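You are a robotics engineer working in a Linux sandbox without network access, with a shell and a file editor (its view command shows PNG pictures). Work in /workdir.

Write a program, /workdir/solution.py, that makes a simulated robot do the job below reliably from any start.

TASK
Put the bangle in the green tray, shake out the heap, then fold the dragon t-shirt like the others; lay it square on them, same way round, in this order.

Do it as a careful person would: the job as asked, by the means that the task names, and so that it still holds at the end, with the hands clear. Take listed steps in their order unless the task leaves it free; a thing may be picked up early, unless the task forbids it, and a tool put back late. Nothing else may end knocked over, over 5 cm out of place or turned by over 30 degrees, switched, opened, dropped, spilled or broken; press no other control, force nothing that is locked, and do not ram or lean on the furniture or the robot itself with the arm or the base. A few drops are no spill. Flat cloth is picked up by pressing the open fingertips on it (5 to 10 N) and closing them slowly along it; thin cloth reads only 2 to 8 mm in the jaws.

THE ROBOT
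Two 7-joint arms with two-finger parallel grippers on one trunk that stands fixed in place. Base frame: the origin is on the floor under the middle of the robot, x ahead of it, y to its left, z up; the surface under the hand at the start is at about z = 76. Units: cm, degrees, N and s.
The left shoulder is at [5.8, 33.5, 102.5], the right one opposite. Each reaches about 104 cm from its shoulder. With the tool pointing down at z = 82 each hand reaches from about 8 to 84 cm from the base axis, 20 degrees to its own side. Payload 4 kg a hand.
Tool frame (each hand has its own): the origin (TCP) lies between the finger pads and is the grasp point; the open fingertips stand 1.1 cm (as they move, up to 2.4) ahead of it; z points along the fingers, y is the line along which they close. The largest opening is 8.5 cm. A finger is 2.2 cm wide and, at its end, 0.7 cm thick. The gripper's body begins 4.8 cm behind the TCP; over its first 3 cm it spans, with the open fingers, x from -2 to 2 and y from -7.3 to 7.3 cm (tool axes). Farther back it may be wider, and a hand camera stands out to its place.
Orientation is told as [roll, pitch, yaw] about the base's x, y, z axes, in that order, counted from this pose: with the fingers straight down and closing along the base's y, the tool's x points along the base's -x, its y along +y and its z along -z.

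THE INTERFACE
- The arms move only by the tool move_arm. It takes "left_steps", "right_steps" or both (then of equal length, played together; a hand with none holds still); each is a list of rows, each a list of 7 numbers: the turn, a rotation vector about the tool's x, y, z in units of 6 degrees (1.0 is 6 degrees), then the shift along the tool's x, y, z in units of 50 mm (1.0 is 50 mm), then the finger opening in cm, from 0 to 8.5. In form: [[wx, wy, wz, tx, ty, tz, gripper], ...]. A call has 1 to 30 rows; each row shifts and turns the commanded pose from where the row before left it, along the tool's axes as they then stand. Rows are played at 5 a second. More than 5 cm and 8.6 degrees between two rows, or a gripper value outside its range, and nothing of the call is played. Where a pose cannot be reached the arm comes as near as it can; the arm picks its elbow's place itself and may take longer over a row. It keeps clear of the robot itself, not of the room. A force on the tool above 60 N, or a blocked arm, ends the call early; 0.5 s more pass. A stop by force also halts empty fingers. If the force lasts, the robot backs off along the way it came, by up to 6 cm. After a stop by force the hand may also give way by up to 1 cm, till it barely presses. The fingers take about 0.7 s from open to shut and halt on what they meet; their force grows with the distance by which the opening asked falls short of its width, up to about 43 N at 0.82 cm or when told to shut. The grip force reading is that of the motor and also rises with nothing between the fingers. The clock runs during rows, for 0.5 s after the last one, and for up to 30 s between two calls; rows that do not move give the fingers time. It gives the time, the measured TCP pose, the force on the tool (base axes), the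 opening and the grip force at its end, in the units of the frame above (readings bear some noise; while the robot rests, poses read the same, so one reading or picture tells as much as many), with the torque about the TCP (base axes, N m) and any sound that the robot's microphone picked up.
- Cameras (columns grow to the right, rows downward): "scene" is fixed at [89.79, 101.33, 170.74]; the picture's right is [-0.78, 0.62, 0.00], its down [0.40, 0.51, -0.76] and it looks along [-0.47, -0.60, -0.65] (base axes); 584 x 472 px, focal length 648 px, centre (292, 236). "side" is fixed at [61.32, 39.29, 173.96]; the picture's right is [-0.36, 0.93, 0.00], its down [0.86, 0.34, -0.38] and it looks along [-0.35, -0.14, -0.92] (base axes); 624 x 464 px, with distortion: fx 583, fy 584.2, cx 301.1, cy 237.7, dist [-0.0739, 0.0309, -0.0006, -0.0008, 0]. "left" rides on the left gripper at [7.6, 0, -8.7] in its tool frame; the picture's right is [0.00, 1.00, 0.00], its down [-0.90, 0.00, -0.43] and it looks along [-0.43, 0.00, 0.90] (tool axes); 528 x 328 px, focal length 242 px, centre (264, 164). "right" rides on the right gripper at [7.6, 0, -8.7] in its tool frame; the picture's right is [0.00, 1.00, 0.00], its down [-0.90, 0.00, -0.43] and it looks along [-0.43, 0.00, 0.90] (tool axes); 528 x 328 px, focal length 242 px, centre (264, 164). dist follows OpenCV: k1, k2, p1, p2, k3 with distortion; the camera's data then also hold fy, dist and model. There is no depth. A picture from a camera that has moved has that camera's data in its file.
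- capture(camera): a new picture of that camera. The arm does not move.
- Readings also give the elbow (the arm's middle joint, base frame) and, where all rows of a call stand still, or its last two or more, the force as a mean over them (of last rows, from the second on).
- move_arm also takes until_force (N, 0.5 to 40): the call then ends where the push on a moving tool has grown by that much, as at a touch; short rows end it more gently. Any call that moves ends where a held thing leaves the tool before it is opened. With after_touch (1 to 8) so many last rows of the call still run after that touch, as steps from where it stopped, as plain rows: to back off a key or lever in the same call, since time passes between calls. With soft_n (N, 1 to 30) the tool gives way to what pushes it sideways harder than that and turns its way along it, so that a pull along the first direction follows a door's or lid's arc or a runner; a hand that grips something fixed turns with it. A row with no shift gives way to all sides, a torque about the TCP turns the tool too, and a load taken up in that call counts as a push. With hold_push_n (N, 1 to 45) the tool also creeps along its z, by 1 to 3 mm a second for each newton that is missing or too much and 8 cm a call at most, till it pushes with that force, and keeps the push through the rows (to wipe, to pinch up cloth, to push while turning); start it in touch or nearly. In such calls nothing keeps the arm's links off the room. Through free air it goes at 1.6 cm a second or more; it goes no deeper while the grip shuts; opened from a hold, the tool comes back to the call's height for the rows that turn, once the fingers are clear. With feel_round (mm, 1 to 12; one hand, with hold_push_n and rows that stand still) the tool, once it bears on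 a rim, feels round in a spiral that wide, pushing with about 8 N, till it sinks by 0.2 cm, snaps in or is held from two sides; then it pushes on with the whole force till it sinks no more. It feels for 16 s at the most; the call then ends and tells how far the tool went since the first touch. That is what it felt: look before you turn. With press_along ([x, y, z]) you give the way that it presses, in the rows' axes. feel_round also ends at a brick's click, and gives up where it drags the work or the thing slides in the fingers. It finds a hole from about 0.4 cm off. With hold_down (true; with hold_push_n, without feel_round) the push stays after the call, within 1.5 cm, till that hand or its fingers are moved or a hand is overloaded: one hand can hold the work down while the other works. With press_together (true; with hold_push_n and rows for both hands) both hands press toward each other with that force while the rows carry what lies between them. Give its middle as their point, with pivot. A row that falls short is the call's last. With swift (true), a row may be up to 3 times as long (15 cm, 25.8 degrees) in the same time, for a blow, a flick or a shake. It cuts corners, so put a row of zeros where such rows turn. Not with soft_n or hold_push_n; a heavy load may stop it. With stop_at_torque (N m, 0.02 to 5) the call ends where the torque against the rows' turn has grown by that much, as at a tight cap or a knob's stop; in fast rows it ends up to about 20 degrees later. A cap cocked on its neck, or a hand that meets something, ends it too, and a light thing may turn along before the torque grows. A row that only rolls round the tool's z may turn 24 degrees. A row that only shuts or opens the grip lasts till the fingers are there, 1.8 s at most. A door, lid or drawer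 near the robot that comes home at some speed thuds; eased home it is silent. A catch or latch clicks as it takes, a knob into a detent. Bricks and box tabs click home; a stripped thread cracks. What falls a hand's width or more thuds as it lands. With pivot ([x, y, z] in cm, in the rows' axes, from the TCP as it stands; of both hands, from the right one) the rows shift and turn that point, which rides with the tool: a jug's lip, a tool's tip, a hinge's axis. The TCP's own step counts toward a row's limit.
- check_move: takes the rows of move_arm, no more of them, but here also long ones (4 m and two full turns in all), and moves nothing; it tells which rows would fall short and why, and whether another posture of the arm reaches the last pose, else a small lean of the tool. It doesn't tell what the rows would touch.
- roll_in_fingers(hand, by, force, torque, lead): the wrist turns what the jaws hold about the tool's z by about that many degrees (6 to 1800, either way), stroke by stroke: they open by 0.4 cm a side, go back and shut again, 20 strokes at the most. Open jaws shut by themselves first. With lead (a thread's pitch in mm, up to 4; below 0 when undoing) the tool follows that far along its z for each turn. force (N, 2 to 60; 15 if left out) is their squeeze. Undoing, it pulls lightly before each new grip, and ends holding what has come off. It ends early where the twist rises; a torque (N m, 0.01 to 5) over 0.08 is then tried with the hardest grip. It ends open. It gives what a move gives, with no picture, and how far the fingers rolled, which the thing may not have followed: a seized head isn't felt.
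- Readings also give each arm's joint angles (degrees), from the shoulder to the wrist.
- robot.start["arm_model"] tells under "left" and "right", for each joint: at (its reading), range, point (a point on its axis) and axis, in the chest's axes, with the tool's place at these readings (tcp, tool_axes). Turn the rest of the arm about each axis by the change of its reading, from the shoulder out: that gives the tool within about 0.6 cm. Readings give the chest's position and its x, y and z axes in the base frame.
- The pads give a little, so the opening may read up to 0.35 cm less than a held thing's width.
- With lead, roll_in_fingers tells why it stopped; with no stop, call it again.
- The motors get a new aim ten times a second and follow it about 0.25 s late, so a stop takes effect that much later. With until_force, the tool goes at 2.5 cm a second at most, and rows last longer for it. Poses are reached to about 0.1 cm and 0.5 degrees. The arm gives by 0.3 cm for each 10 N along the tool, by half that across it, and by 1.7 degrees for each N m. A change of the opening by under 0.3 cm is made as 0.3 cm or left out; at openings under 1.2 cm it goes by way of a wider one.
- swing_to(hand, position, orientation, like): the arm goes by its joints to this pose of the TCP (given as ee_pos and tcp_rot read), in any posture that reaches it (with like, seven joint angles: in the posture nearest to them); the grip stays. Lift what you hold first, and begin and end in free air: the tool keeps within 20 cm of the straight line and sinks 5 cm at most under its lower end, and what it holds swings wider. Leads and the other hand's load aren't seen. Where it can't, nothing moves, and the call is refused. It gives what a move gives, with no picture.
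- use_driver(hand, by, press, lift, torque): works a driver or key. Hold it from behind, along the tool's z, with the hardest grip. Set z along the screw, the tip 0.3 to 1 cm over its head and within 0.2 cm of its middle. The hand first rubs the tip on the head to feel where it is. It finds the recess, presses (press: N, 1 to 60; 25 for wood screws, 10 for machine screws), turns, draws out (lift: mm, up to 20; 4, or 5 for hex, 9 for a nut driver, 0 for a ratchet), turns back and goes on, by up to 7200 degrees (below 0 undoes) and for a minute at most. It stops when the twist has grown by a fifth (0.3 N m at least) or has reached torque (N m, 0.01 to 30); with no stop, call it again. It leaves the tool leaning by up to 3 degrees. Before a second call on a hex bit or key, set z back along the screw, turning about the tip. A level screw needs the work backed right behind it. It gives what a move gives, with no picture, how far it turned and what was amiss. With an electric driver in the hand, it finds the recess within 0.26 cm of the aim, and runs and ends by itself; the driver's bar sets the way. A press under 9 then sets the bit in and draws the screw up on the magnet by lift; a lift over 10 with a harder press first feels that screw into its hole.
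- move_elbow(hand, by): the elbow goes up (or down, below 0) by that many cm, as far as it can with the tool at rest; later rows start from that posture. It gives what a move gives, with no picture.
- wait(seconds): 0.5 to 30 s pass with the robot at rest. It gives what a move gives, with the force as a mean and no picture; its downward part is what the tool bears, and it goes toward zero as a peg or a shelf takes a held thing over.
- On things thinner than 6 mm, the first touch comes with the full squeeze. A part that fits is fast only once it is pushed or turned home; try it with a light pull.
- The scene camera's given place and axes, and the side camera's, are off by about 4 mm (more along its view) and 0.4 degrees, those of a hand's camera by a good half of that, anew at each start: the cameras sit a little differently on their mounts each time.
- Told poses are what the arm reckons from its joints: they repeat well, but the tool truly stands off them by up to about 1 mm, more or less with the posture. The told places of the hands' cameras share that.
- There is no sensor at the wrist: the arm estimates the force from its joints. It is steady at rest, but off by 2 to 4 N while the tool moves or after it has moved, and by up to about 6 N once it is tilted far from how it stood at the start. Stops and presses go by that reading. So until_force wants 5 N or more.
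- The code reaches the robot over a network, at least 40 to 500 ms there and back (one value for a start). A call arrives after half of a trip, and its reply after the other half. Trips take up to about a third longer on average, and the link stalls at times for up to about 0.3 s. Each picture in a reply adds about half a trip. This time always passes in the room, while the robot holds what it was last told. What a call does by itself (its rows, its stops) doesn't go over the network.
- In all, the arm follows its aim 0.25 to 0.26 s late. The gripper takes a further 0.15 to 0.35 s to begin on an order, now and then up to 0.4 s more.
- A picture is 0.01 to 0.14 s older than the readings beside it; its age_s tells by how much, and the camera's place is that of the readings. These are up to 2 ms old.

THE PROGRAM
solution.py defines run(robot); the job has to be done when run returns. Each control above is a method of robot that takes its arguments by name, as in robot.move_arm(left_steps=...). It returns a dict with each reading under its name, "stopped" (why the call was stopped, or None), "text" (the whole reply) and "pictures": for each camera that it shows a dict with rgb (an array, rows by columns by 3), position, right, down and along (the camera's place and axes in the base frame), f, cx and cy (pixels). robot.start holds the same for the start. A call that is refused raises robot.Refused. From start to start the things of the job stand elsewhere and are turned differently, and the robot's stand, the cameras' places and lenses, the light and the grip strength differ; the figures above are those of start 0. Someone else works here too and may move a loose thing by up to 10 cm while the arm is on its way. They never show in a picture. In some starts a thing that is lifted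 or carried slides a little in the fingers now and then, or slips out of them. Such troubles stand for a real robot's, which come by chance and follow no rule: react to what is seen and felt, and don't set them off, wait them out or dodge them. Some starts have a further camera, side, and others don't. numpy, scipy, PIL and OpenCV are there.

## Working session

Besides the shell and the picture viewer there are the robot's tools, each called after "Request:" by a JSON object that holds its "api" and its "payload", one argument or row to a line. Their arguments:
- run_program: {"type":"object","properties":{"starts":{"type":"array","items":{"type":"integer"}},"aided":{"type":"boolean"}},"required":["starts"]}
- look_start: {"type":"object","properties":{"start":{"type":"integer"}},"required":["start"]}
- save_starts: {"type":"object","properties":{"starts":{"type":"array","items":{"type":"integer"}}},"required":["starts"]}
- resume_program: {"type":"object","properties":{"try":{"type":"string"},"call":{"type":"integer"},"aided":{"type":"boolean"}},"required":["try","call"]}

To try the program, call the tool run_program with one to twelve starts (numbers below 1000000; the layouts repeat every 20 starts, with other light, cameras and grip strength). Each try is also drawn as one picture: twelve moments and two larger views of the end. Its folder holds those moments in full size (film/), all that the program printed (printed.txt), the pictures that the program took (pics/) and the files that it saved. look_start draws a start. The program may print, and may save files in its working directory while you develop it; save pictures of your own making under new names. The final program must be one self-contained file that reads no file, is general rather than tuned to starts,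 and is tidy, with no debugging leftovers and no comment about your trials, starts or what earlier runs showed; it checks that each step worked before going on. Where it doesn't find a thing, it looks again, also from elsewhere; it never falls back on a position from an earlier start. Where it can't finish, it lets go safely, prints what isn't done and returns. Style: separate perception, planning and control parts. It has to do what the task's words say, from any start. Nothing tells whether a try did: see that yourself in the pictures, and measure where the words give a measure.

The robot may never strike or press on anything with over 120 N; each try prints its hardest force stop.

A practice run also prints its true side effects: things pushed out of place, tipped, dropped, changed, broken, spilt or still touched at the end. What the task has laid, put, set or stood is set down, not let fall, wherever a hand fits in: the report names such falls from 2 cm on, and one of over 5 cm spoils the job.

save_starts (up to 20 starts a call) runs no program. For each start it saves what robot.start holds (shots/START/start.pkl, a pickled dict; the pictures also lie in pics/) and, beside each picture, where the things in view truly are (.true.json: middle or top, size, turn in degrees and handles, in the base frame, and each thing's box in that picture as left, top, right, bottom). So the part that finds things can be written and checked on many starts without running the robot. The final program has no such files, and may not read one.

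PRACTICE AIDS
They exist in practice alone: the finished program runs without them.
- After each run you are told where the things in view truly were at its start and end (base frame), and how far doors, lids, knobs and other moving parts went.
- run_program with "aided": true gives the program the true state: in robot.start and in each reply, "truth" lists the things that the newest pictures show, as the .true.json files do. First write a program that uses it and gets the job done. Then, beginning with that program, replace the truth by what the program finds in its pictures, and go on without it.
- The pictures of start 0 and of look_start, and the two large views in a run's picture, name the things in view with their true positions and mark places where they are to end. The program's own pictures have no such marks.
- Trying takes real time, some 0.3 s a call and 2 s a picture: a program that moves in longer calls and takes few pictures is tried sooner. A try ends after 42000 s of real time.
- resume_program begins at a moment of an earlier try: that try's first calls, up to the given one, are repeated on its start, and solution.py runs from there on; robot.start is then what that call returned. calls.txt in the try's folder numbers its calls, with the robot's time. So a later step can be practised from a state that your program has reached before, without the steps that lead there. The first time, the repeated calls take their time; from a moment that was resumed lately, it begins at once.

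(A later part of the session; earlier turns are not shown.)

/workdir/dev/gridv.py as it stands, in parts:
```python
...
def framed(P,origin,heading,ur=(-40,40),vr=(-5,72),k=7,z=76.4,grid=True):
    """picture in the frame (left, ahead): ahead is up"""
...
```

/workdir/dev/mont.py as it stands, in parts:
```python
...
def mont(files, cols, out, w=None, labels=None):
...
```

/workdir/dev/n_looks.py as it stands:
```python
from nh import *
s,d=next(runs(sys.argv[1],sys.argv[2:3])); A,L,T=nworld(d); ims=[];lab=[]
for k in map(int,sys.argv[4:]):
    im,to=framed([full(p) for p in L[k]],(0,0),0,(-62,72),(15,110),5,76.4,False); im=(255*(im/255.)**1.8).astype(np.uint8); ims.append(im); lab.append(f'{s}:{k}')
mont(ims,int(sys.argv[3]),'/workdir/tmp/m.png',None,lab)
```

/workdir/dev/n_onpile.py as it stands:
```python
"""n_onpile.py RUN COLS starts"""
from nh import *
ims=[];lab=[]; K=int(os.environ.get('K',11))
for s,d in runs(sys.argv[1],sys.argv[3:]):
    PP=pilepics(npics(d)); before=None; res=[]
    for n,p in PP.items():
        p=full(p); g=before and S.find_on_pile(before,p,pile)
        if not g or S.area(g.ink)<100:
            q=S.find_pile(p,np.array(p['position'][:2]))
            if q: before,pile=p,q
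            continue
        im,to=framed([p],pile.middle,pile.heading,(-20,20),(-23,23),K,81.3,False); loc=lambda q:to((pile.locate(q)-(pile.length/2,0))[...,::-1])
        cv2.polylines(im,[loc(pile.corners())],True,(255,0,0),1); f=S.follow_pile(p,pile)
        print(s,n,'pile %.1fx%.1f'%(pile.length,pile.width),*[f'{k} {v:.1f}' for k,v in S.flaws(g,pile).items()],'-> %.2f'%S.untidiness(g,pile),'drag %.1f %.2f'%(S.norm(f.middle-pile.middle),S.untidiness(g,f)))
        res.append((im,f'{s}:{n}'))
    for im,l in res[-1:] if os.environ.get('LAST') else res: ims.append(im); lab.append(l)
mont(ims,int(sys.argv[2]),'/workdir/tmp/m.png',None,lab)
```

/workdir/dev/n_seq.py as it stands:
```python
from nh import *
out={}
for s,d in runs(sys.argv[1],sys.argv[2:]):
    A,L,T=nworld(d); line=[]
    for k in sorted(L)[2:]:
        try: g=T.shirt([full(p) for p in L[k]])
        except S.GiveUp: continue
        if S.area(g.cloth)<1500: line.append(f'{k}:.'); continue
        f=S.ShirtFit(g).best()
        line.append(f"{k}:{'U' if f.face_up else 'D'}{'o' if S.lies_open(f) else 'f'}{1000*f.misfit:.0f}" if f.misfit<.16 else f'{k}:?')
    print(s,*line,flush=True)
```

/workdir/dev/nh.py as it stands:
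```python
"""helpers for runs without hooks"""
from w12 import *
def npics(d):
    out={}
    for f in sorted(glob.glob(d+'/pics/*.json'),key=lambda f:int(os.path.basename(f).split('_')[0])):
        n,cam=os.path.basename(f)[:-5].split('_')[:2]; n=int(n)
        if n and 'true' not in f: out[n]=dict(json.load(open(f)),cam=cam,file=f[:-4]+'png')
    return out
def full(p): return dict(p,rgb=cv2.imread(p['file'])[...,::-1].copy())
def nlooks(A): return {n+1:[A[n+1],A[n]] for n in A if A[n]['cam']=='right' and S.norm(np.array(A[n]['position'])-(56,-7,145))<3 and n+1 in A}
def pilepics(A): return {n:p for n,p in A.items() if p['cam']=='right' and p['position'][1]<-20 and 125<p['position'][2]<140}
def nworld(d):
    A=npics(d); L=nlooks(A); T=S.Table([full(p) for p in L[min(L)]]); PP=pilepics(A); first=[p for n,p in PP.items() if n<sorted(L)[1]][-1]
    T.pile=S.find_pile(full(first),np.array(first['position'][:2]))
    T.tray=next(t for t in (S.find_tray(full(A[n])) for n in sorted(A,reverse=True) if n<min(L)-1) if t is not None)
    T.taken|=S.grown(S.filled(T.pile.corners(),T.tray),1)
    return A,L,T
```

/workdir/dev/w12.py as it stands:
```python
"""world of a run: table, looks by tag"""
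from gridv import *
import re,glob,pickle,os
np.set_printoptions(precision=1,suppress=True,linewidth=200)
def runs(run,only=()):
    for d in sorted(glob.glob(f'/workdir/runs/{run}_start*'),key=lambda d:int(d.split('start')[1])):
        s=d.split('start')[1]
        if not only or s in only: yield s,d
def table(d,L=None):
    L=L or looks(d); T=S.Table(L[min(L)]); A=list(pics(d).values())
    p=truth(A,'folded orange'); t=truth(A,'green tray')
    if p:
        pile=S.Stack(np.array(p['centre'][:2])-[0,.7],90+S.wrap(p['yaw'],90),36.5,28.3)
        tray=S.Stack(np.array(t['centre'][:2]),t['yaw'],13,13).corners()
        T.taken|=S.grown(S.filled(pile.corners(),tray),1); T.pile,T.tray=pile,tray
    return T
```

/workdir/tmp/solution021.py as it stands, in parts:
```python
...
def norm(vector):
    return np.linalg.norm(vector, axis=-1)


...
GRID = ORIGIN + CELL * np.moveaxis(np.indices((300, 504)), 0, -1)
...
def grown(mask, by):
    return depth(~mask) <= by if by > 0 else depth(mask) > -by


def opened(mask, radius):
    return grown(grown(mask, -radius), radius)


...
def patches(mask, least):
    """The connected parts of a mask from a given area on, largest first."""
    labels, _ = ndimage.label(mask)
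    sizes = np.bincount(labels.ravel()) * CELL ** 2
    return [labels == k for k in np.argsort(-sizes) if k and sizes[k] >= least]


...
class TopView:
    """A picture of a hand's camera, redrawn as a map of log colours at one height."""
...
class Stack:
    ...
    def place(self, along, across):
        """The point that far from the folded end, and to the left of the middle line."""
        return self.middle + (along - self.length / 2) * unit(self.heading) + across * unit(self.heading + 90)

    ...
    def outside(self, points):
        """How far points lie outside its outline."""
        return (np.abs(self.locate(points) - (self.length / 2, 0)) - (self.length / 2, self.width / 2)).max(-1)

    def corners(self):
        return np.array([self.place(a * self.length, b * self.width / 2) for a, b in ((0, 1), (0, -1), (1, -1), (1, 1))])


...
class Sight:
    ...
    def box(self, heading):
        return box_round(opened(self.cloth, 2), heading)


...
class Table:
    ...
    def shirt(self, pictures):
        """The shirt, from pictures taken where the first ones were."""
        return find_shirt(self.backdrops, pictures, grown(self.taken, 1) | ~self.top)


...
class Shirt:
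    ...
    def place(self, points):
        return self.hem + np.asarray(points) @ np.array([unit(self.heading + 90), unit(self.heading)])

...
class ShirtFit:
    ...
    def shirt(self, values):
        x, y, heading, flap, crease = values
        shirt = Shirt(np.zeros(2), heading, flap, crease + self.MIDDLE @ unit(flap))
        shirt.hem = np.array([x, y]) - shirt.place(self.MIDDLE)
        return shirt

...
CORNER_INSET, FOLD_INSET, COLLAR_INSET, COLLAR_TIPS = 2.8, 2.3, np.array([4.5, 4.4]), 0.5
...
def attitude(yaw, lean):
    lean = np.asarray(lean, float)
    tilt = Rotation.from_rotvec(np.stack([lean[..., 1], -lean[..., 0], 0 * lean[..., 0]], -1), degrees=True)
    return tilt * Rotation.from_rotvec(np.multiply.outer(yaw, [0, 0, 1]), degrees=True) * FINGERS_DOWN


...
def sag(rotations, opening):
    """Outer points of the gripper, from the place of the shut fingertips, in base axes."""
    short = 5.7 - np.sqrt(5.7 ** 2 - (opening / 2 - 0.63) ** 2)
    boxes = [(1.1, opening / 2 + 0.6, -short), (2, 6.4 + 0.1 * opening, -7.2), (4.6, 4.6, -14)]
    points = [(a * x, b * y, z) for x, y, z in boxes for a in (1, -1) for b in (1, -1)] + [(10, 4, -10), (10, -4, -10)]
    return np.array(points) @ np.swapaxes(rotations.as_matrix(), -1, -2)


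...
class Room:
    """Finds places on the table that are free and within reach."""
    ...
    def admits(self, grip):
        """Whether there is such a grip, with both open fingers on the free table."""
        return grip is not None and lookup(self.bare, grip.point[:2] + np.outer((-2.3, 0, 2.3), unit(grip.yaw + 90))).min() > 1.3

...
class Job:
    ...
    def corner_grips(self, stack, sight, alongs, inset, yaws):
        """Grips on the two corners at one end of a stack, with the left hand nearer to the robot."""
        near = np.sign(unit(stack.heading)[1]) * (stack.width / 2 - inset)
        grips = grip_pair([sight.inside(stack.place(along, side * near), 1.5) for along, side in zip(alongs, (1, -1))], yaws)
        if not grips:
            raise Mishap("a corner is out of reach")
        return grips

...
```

```bash
cd /workdir
cd dev; python3 n_onpile.py 021 6
```

```text
121 297 pile 36.0x28.2 length 0.6 width -0.0 sides 0.6 layers 0.0 collar -0.8 print 0.4 ridges 1.2 place 1.0 -> 0.48 drag 0.8 0.48
122 255 pile 36.2x28.2 length -0.5 width 0.9 sides 0.5 layers 0.0 collar -1.5 print -1.6 ridges 1.6 place 0.6 -> 0.65 drag 0.0 0.65
125 165 pile 36.5x28.5 length -0.3 width 0.5 sides 0.3 layers 0.0 collar -0.5 print -1.3 ridges 0.8 place 0.2 -> 0.37 drag 0.0 0.37
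126 316 pile 36.1x28.2 length 0.8 width 0.5 sides 0.3 layers 0.0 collar -1.2 print -1.5 ridges 0.6 place 0.5 -> 0.55 drag 0.0 0.55
127 250 pile 36.5x28.6 length 1.5 width -0.7 sides 0.4 layers 0.0 collar -0.5 print -1.5 ridges 0.6 place 1.1 -> 1.05 drag 0.0 1.05
127 442 pile 36.5x28.6 length 0.2 width 1.7 sides 0.5 layers 0.0 collar -0.5 print -1.3 ridges 0.8 place 0.8 -> 0.76 drag 0.0 0.76
128 189 pile 36.1x28.3 length -0.1 width -1.2 sides 0.5 layers 0.0 collar -0.2 print -1.8 ridges 0.3 place 0.9 -> 0.54 drag 0.0 0.54
132 236 pile 36.2x28.5 length -2.0 width -2.5 sides 0.9 layers 0.0 collar -1.2 print -2.1 ridges 3.9 place 2.6 -> 1.58 drag 0.3 1.58
134 169 pile 36.2x28.3 length -0.2 width -0.8 sides 1.5 layers 0.0 collar 1.0 print -0.3 ridges 1.3 place 0.8 -> 1.01 drag 0.0 1.01
134 314 pile 36.1x28.2 length -0.5 width -0.5 sides 0.5 layers 0.0 collar -1.2 print -0.2 ridges 0.9 place 0.9 -> 0.50 drag 0.0 0.50
136 190 pile 36.6x28.5 length 1.1 width 2.3 sides 1.0 layers 2.1 collar -0.8 print -1.8 ridges 0.3 place 1.2 -> 1.42 drag 0.8 1.42
136 555 pile 36.6x28.5 length 0.9 width 1.2 sides 0.4 layers 0.0 collar -1.5 print -2.7 ridges 0.3 place 1.1 -> 0.77 drag 0.0 0.77
137 195 pile 36.0x28.0 length -1.5 width -2.3 sides 0.3 layers 0.0 collar 1.5 print 1.0 ridges 1.4 place 2.2 -> 1.07 drag 0.2 1.07
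137 287 pile 36.0x28.0 length -1.0 width -1.0 sides 0.5 layers 0.0 collar -0.5 print -0.7 ridges 1.3 place 1.5 -> 0.72 drag 1.2 0.72
138 190 pile 36.1x28.3 length 1.1 width 0.1 sides 0.4 layers 0.0 collar -4.5 print -4.4 ridges 1.3 place 1.3 -> 1.80 drag 0.2 1.80
138 424 pile 36.0x28.5 length 0.7 width 1.5 sides 0.6 layers 0.0 collar -0.5 print 0.2 ridges 0.6 place 1.5 -> 0.66 drag 0.0 0.66
139 183 pile 36.1x28.5 length 0.8 width 1.3 sides 0.7 layers 0.0 collar -0.5 print -0.9 ridges 0.9 place 1.5 -> 0.70 drag 0.0 0.70
```

View /workdir/tmp/m.png

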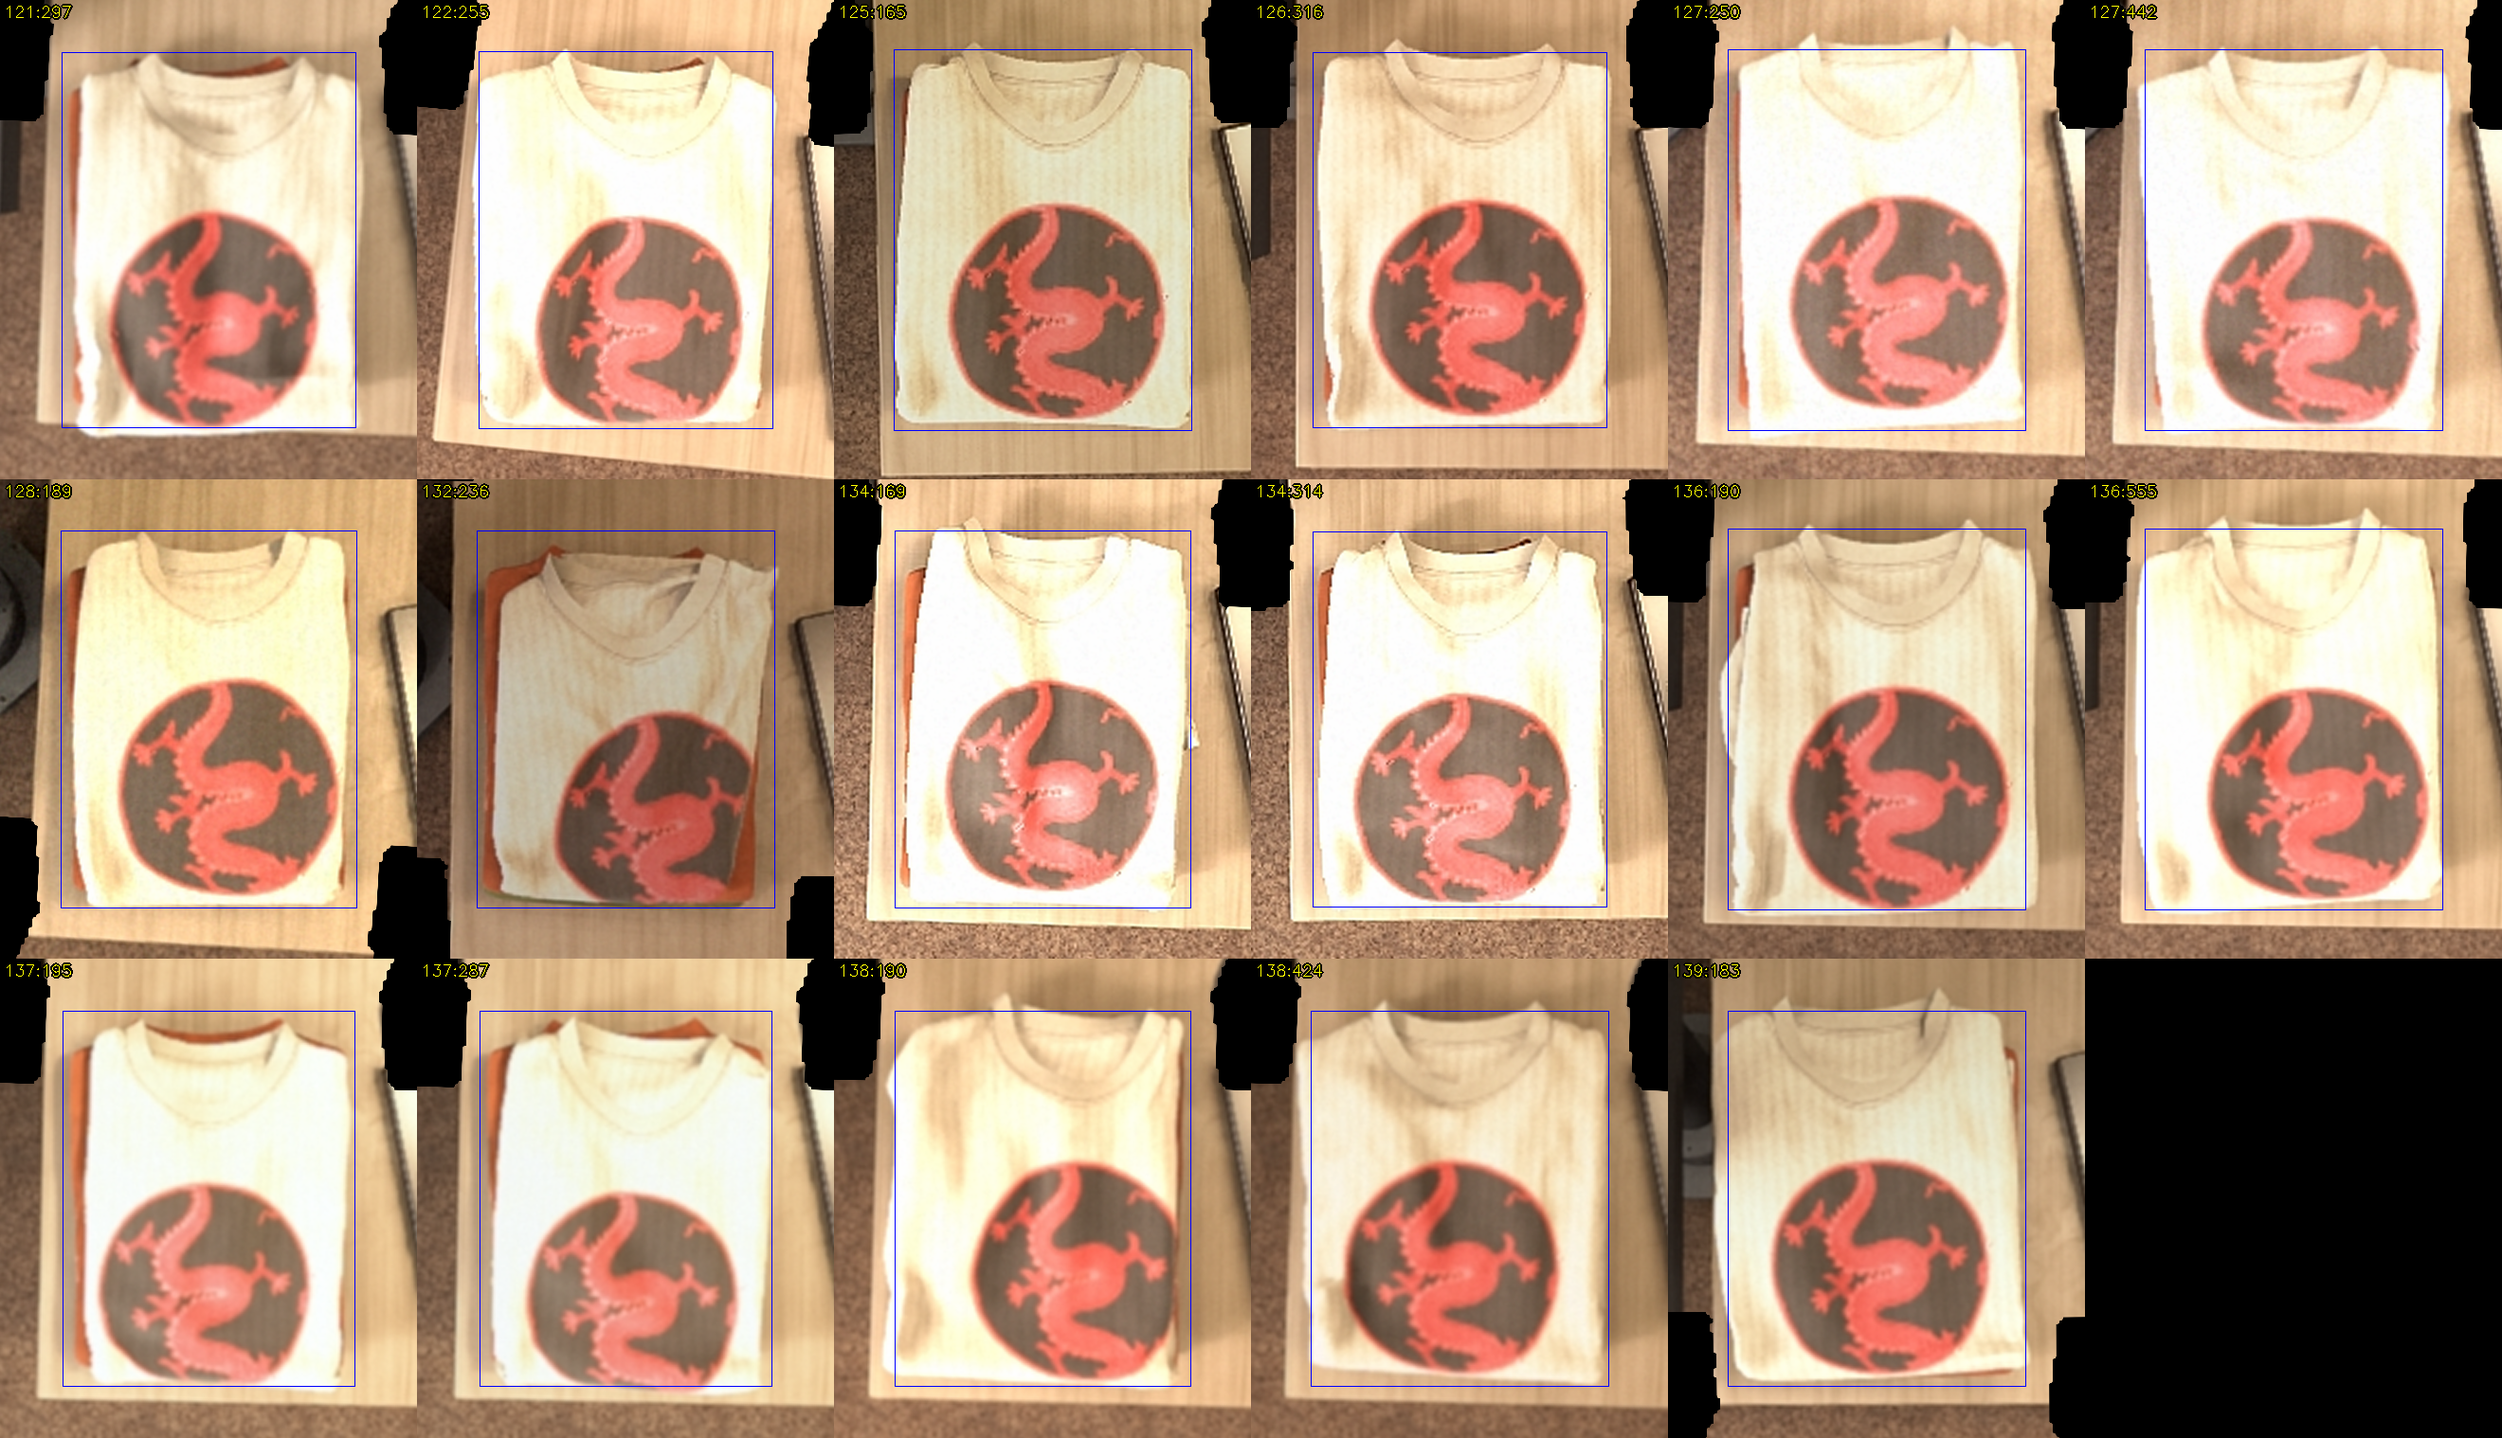

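View /workdir/runs/021_start132/film.png

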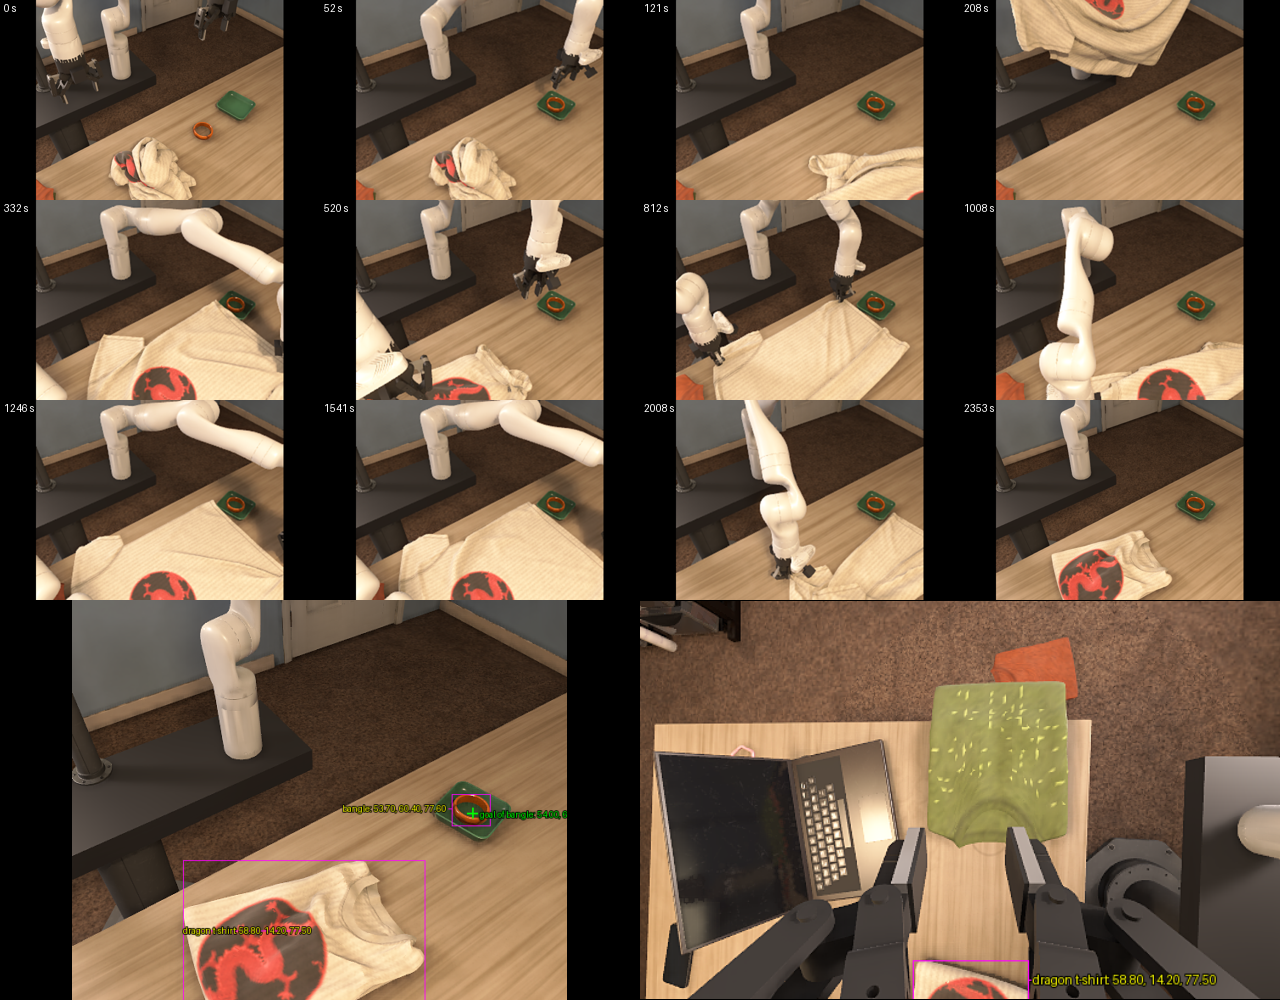

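```bash
cd /workdir/dev; timeout 300 python3 n_seq.py 021 132; cat > n_calls.py <<'E'
from nh import *
s,d=next(runs(sys.argv[1],sys.argv[2:3])); A=npics(d); lo,hi=map(int,sys.argv[3:5])
lines=[l.split() for l in open(d+'/calls.txt')]; keys=iter(sorted(A)); t=0; o=[]; on=False
for l in lines:
    if l[3]=='capture':
        k=next(keys); on=lo<=k<=hi
        if on: o.append(f"\n[{k} {A[k]['cam']} call {l[0]} t={l[1]}]")
    elif on: o.append('%s+%.1f'%(l[3][:6] if l[3]!='move_arm' else '',float(l[1])-t))
    t=float(l[1])
print(*o)
E
cat > n_pilepos.py <<'E'
from nh import *
s,d=next(runs(sys.argv[1],sys.argv[2:3])); A,L,T=nworld(d); o=[]
for k in sorted(L):
    v=S.TopView(full(L[k][1]),79.5); m=S.opened(v.seen&(v.redness>.25)&(T.pile.outside(S.GRID)<12),1.5); P=S.patches(m,150)
    o.append(f'{k}:'+(str(S.GRID[P[0]].mean(0).round(1).tolist()) if P else '-'))
print(T.pile,*o)
E
python3 n_pilepos.py 021 132
```

```text
132 56:. 86:Df44 100:. 114:Uf43 129:Do63 142:Df92 156:Uo86 169:Uo42 183:Do34 192:Df40 201:Df141 209:Df137 226:. 248:. 260:. 272:Uf50 284:. 297:Df143 309:Do40 317:Df36 326:Df128 337:. 348:. 360:. 372:. 383:. 395:. 406:Df159 418:. 431:Df50 442:Uo64 454:Uo54 468:Uo57 479:Uf94 491:. 502:. 514:Uf42 526:. 538:Df49 549:Uo37 561:Uo48 573:Uo55 584:Do41 593:Df43 601:Df118 609:? 618:Df130 630:. 641:. 652:Df40 665:Uo38 677:Uf73 689:. 700:. 712:Df117 724:. 735:. 746:Uf49 759:Df49 770:Uo84 782:Uo54 795:Do29 803:Df31 811:Df142
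Stack(middle=array([ 54.6, -31.3]), heading=np.float64(91.36767518520355), length=np.float64(36.00683986418471), width=np.float64(28.22007778499955)) 37:[57.7, -30.3] 43:[57.6, -30.3] 56:[57.7, -30.3] 86:[57.7, -30.2] 100:[57.6, -30.3] 114:[57.6, -30.3] 129:[57.6, -30.4] 142:[57.6, -30.3] 156:[57.7, -30.3] 169:[57.7, -30.3] 183:[57.6, -30.3] 192:[57.7, -30.3] 201:[57.6, -30.3] 209:[57.6, -29.9] 226:[57.6, -26.6] 248:[57.5, -27.2] 260:[57.5, -27.2] 272:[57.5, -27.2] 284:[57.5, -27.2] 297:[57.5, -27.0] 309:[57.6, -27.1] 317:[57.6, -27.2] 326:[57.6, -27.0] 337:[57.0, -26.5] 348:[57.0, -26.6] 360:[57.1, -26.6] 372:[57.1, -26.6] 383:[57.1, -26.6] 395:[57.1, -26.6] 406:[57.0, -26.5] 418:[57.1, -26.6] 431:[57.1, -26.4] 442:[57.0, -26.4] 454:[57.0, -26.5] 468:[57.0, -26.4] 479:[57.0, -26.4] 491:[57.0, -26.5] 502:[57.0, -26.6] 514:[57.0, -26.5] 526:[57.0, -26.5] 538:[57.0, -26.4] 549:[57.0, -26.4] 561:[57.1, -26.5] 573:[57.1, -26.4] 584:[57.0, -26.5] 593:[57.0, -26.4] 601:[57.0, -26.6] 609:[59.6, -27.3] 618:- 630:- 641:- 652:- 665:- 677:- 689:- 700:- 712:- 724:- 735:- 746:- 759:- 770:- 782:- 795:- 803:- 811:-
```

```bash
cd /workdir/dev; python3 n_calls.py 021 132 583 631; python3 n_calls.py 021 132 191 237;  python3 n_calls.py 021 132 316 338; python3 n_looks.py 021 132 4 201 209 226 248 326 337 584 593 601 609 618 630
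```

```text
[583 right call 521 t=1620.7] 
[584 left call 522 t=1621.2] +4.9 +1.7 +7.9 +3.7 +2.1 +3.7 
[592 right call 529 t=1645.5] 
[593 left call 530 t=1646.0] +4.4 +1.6 +8.2 +3.6 +2.0 +3.1 
[600 right call 537 t=1669.2] 
[601 left call 538 t=1669.7] +4.3 +1.6 +2.9 +2.0 +3.5 +2.8 
[608 right call 545 t=1687.1] 
[609 left call 546 t=1687.5] +4.3 +1.6 +1.8 +2.0 +3.7 +2.6 swing_+2.7 
[617 right call 554 t=1706.5] 
[618 left call 555 t=1707.1] +4.4 +1.9 +1.6 +7.5 +4.0 +3.7 +5.3 +1.9 +3.3 
[629 right call 565 t=1741.0] 
[630 left call 566 t=1741.5] +3.2 +1.8 +1.6 +2.4 +4.4 +3.8 +5.0 +1.9 +3.3

[191 right call 152 t=442.2] 
[192 left call 153 t=442.6] +3.7 +1.6 +8.2 +3.5 +2.5 +3.4 
[200 right call 160 t=465.8] 
[201 left call 161 t=466.3] +4.5 +1.7 +2.8 +2.0 +3.8 +3.2 
[208 right call 168 t=484.6] 
[209 left call 169 t=485.1] +4.5 +1.6 +8.1 +8.5 +1.4 
[216 right call 175 t=509.5] +3.9 +3.5 +3.0 +3.3 move_e+2.3 
[223 right call 181 t=525.8] +4.0 
[225 right call 183 t=530.1] 
[226 left call 184 t=530.6] +6.1 +1.6 +8.2 +6.8 +2.0 +3.3 +3.1 swing_+3.1 
[236 right call 193 t=565.1] +3.2 +3.4 +1.6 +3.4 +3.7 +4.5 +5.0 +1.9 +3.4

[316 right call 267 t=802.6] 
[317 left call 268 t=803.0] +3.6 +1.6 +4.3 +3.4 +2.8 +3.2 
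[325 right call 275 t=822.2] 
[326 left call 276 t=822.7] +4.2 +2.2 +11.8 +7.5 +2.1 +4.6 +2.8 +3.4 
[336 right call 285 t=861.6] 
[337 left call 286 t=862.1] +3.3 +1.8 +2.0 +3.0 +4.0 +3.9 +5.0 +2.0 +3.1
```

View /workdir/tmp/m.png

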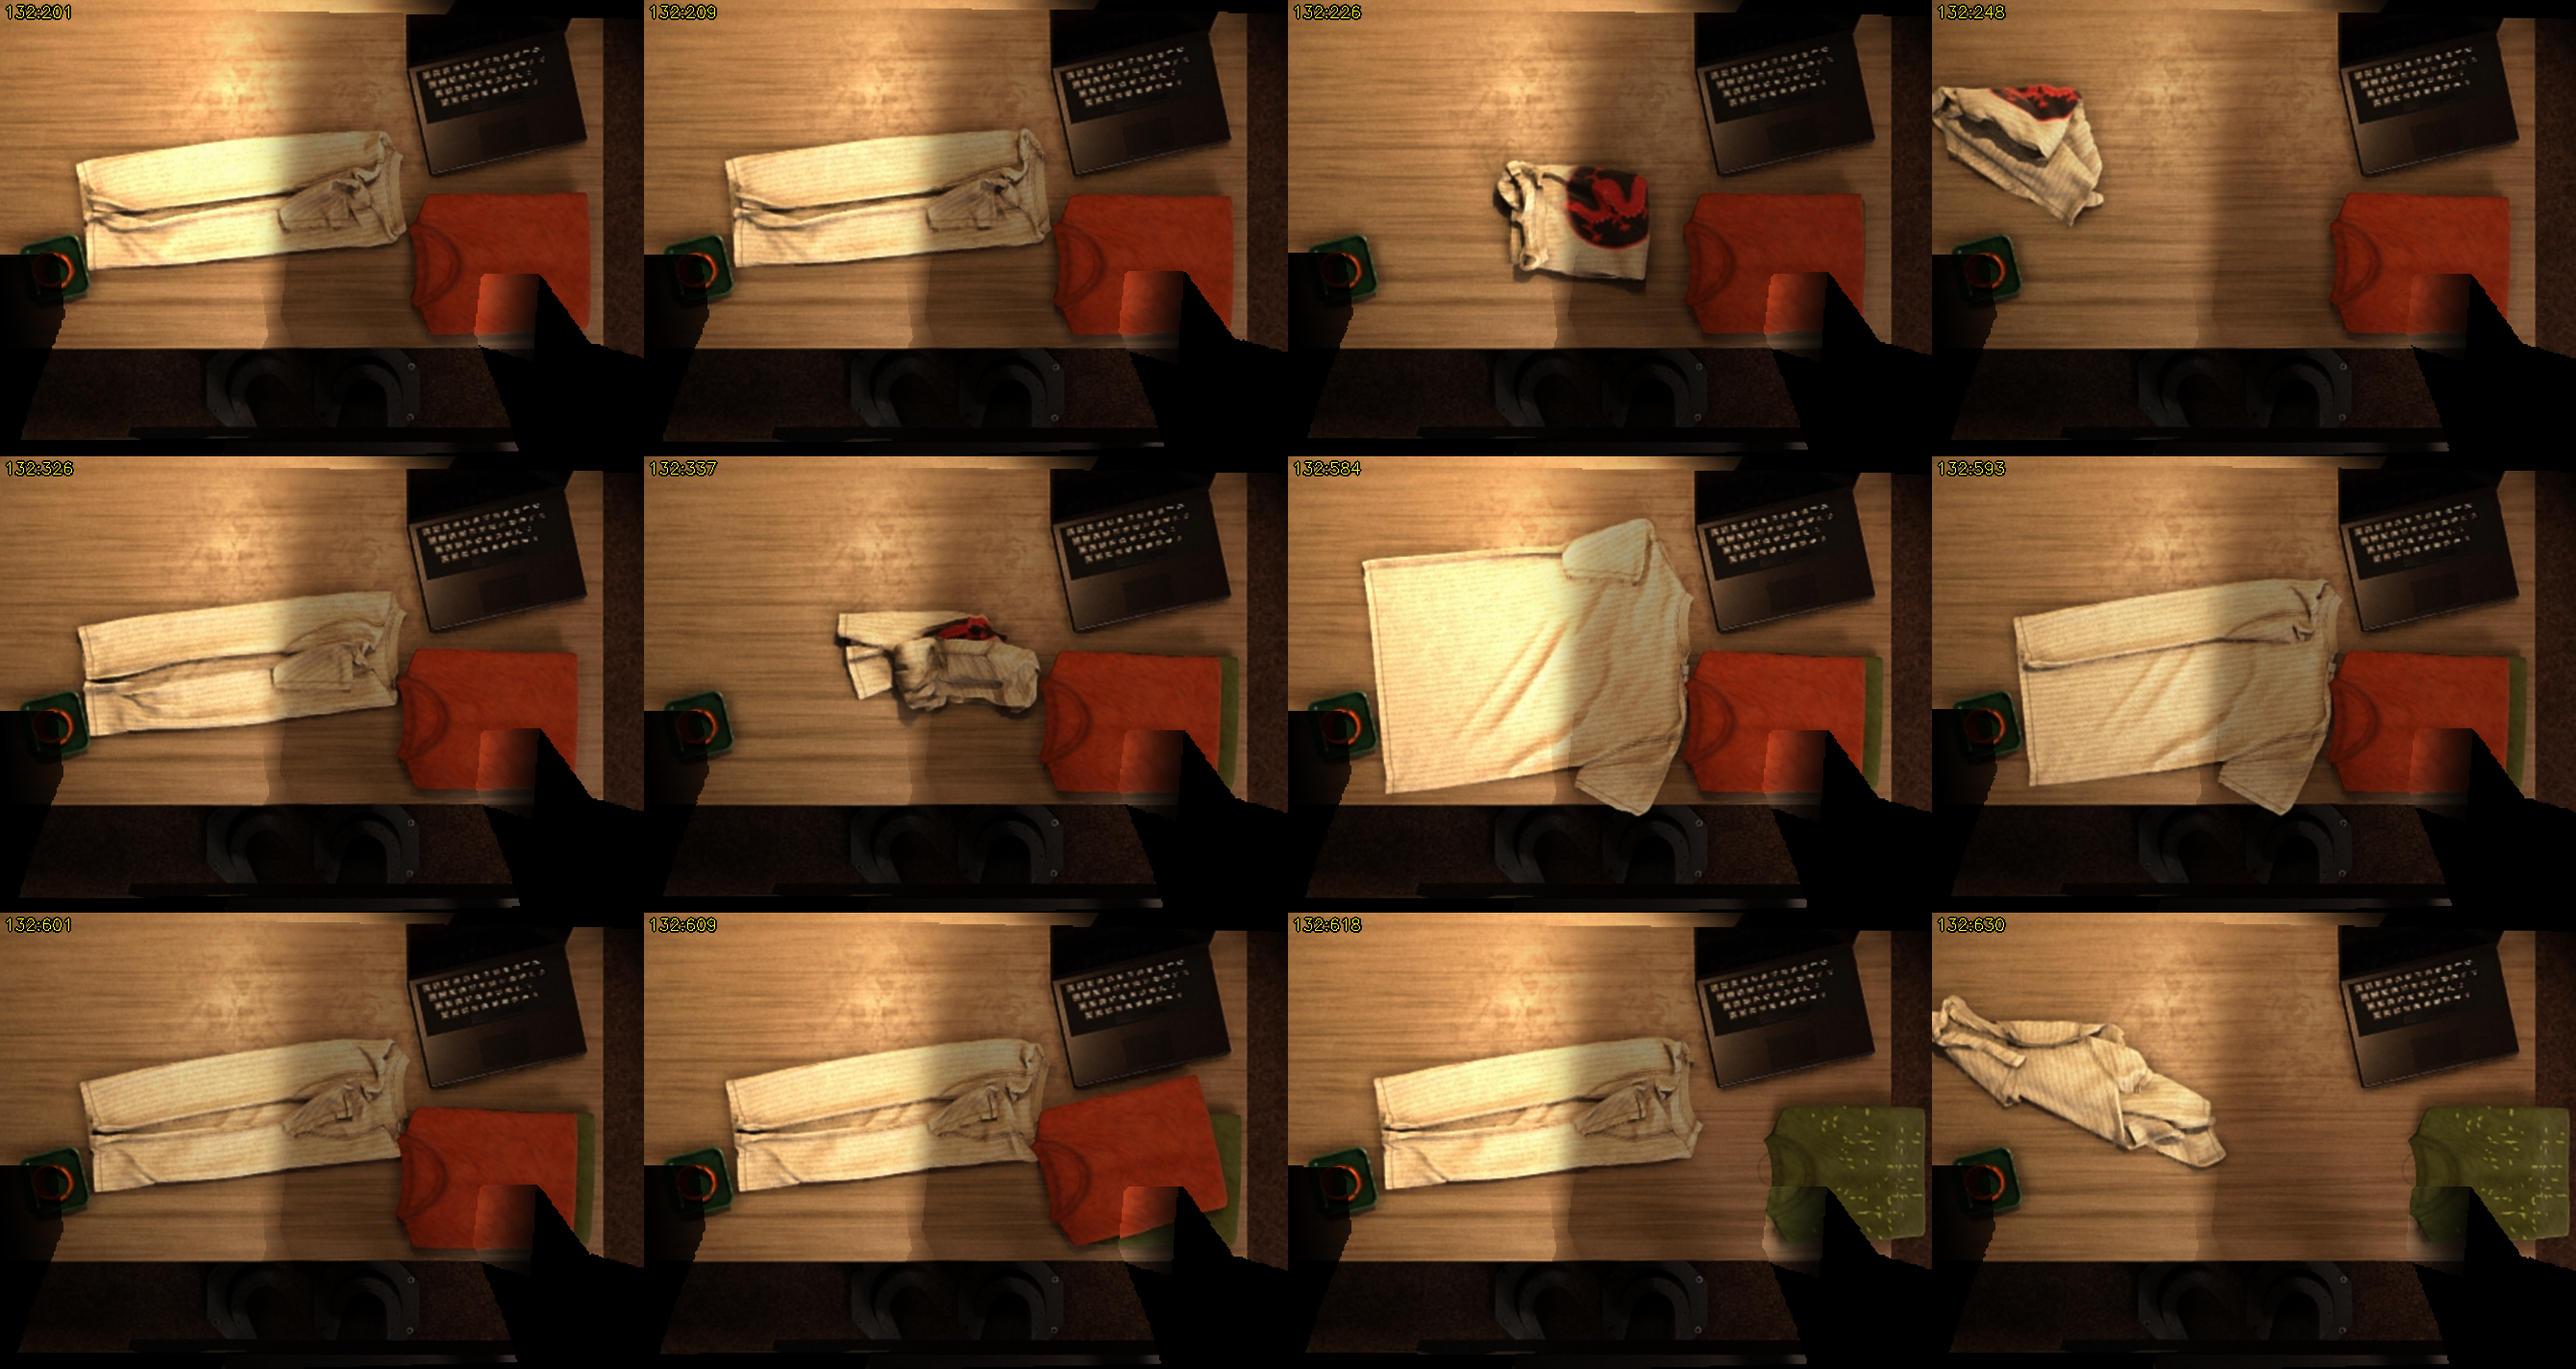

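```bash
cd /workdir/dev; cat > e25.py <<'E'
from nh import *
ims=[];lab=[]; W={}
for a in sys.argv[2:]:
    r,s,k=a.split(':'); k=int(k); s,d=next(runs(r,[s]))
    if d not in W: W[d]=nworld(d)
    A,L,T=W[d]; room=S.Room(T,T.pile,T.tray)
    g=T.shirt([full(p) for p in L[k]]); strip=g.box(-90)
    job=S.Job.__new__(S.Job); job.room=room; job.pile=T.pile
    grips=job.corner_grips(strip,g,2*[strip.length-S.COLLAR_INSET[1]],S.COLLAR_INSET[0],2*[strip.heading+90])
    c=strip.place(strip.length-4,0)
    im,to=framed([full(L[k][1])],c,0,(-24,16),(-24,20),14,77.5,False); im=(255*(im/255.)**1.3).astype(np.uint8); loc=lambda q:to((np.asarray(q)[...,:2]-c)[...,::-1])
    for p in loc(S.GRID[g.cloth&~S.grown(g.cloth,-.34)])[::2]: cv2.circle(im,tuple(map(int,p)),1,(0,130,0),-1)
    cv2.polylines(im,[loc(T.pile.corners())],True,(255,0,0),1); cv2.polylines(im,[loc(strip.corners())],True,(0,200,0),1)
    for h,p in grips.items():
        rot=S.attitude(p.yaw,p.lean); pts=p.point+S.sag(rot,5.5)
        for j,col in ((0,(0,0,255)),(4,(255,0,255))): cv2.polylines(im,[loc(pts[[j,j+1,j+3,j+2]])],True,col,1)
        print(a,h,p.point[:2],'yaw %.0f lean %.0f'%(p.yaw,S.norm(p.lean)),room.admits(p),'tips from pile %.1f'%T.pile.outside(pts[:4]).min(),'knuckles %.1f z %.1f'%(T.pile.outside(pts[4:8]).min(),pts[4:8,2].min()))
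    ims.append(im); lab.append(a)
mont(ims,int(sys.argv[1]),'/workdir/tmp/m.png',None,lab)
E
python3 e25.py 4 021:132:201 021:132:326 021:132:601 020:114:423 020:114:187 020:114:305 020:118:119 020:113:211
```

```text
021:132:201 right [79.3 -6. ] yaw 5 lean 15 True tips from pile 9.9 knuckles 7.9 z 82.4
021:132:201 left [63.3 -7.7] yaw -5 lean 60 True tips from pile 2.0 knuckles -0.9 z 77.9
021:132:326 right [77.7 -6.7] yaw 5 lean 12 True tips from pile 8.6 knuckles 6.6 z 82.6
021:132:326 left [60.7 -7.7] yaw -10 lean 50 True tips from pile 2.1 knuckles -0.6 z 79.1
021:132:601 right [80.  -7.3] yaw 6 lean 15 True tips from pile 10.4 knuckles 8.7 z 82.4
021:132:601 left [62.7 -8. ] yaw -9 lean 52 True tips from pile 1.7 knuckles -1.0 z 78.9
020:114:423 right [ 76. -16.] yaw 1 lean 4 True tips from pile 6.1 knuckles 4.8 z 83.0
020:114:423 left [ 58.3 -16.7] yaw -29 lean 42 True tips from pile 2.7 knuckles 1.5 z 80.0
020:114:187 right [ 77.3 -15. ] yaw 2 lean 7 True tips from pile 7.5 knuckles 5.8 z 82.9
020:114:187 left [ 60.3 -15.7] yaw -23 lean 45 True tips from pile 3.6 knuckles 2.0 z 79.7
020:114:305 right [ 75. -14.] yaw -7 lean 3 True tips from pile 5.0 knuckles 3.0 z 83.1
020:114:305 left [ 59.3 -12. ] yaw -17 lean 44 True tips from pile 7.2 knuckles 5.0 z 79.8
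020:118:119 right [ 77.  -25.3] yaw -0 lean 3 True tips from pile 7.3 knuckles 5.9 z 83.1
020:118:119 left [ 60.  -25.3] yaw -35 lean 46 True tips from pile 3.5 knuckles 3.1 z 79.6
020:113:211 right [ 79.  -10.7] yaw 4 lean 11 True tips from pile 9.5 knuckles 7.4 z 82.7
020:113:211 left [ 61.7 -11.7] yaw -16 lean 49 True tips from pile 2.5 knuckles 0.5 z 79.2
```

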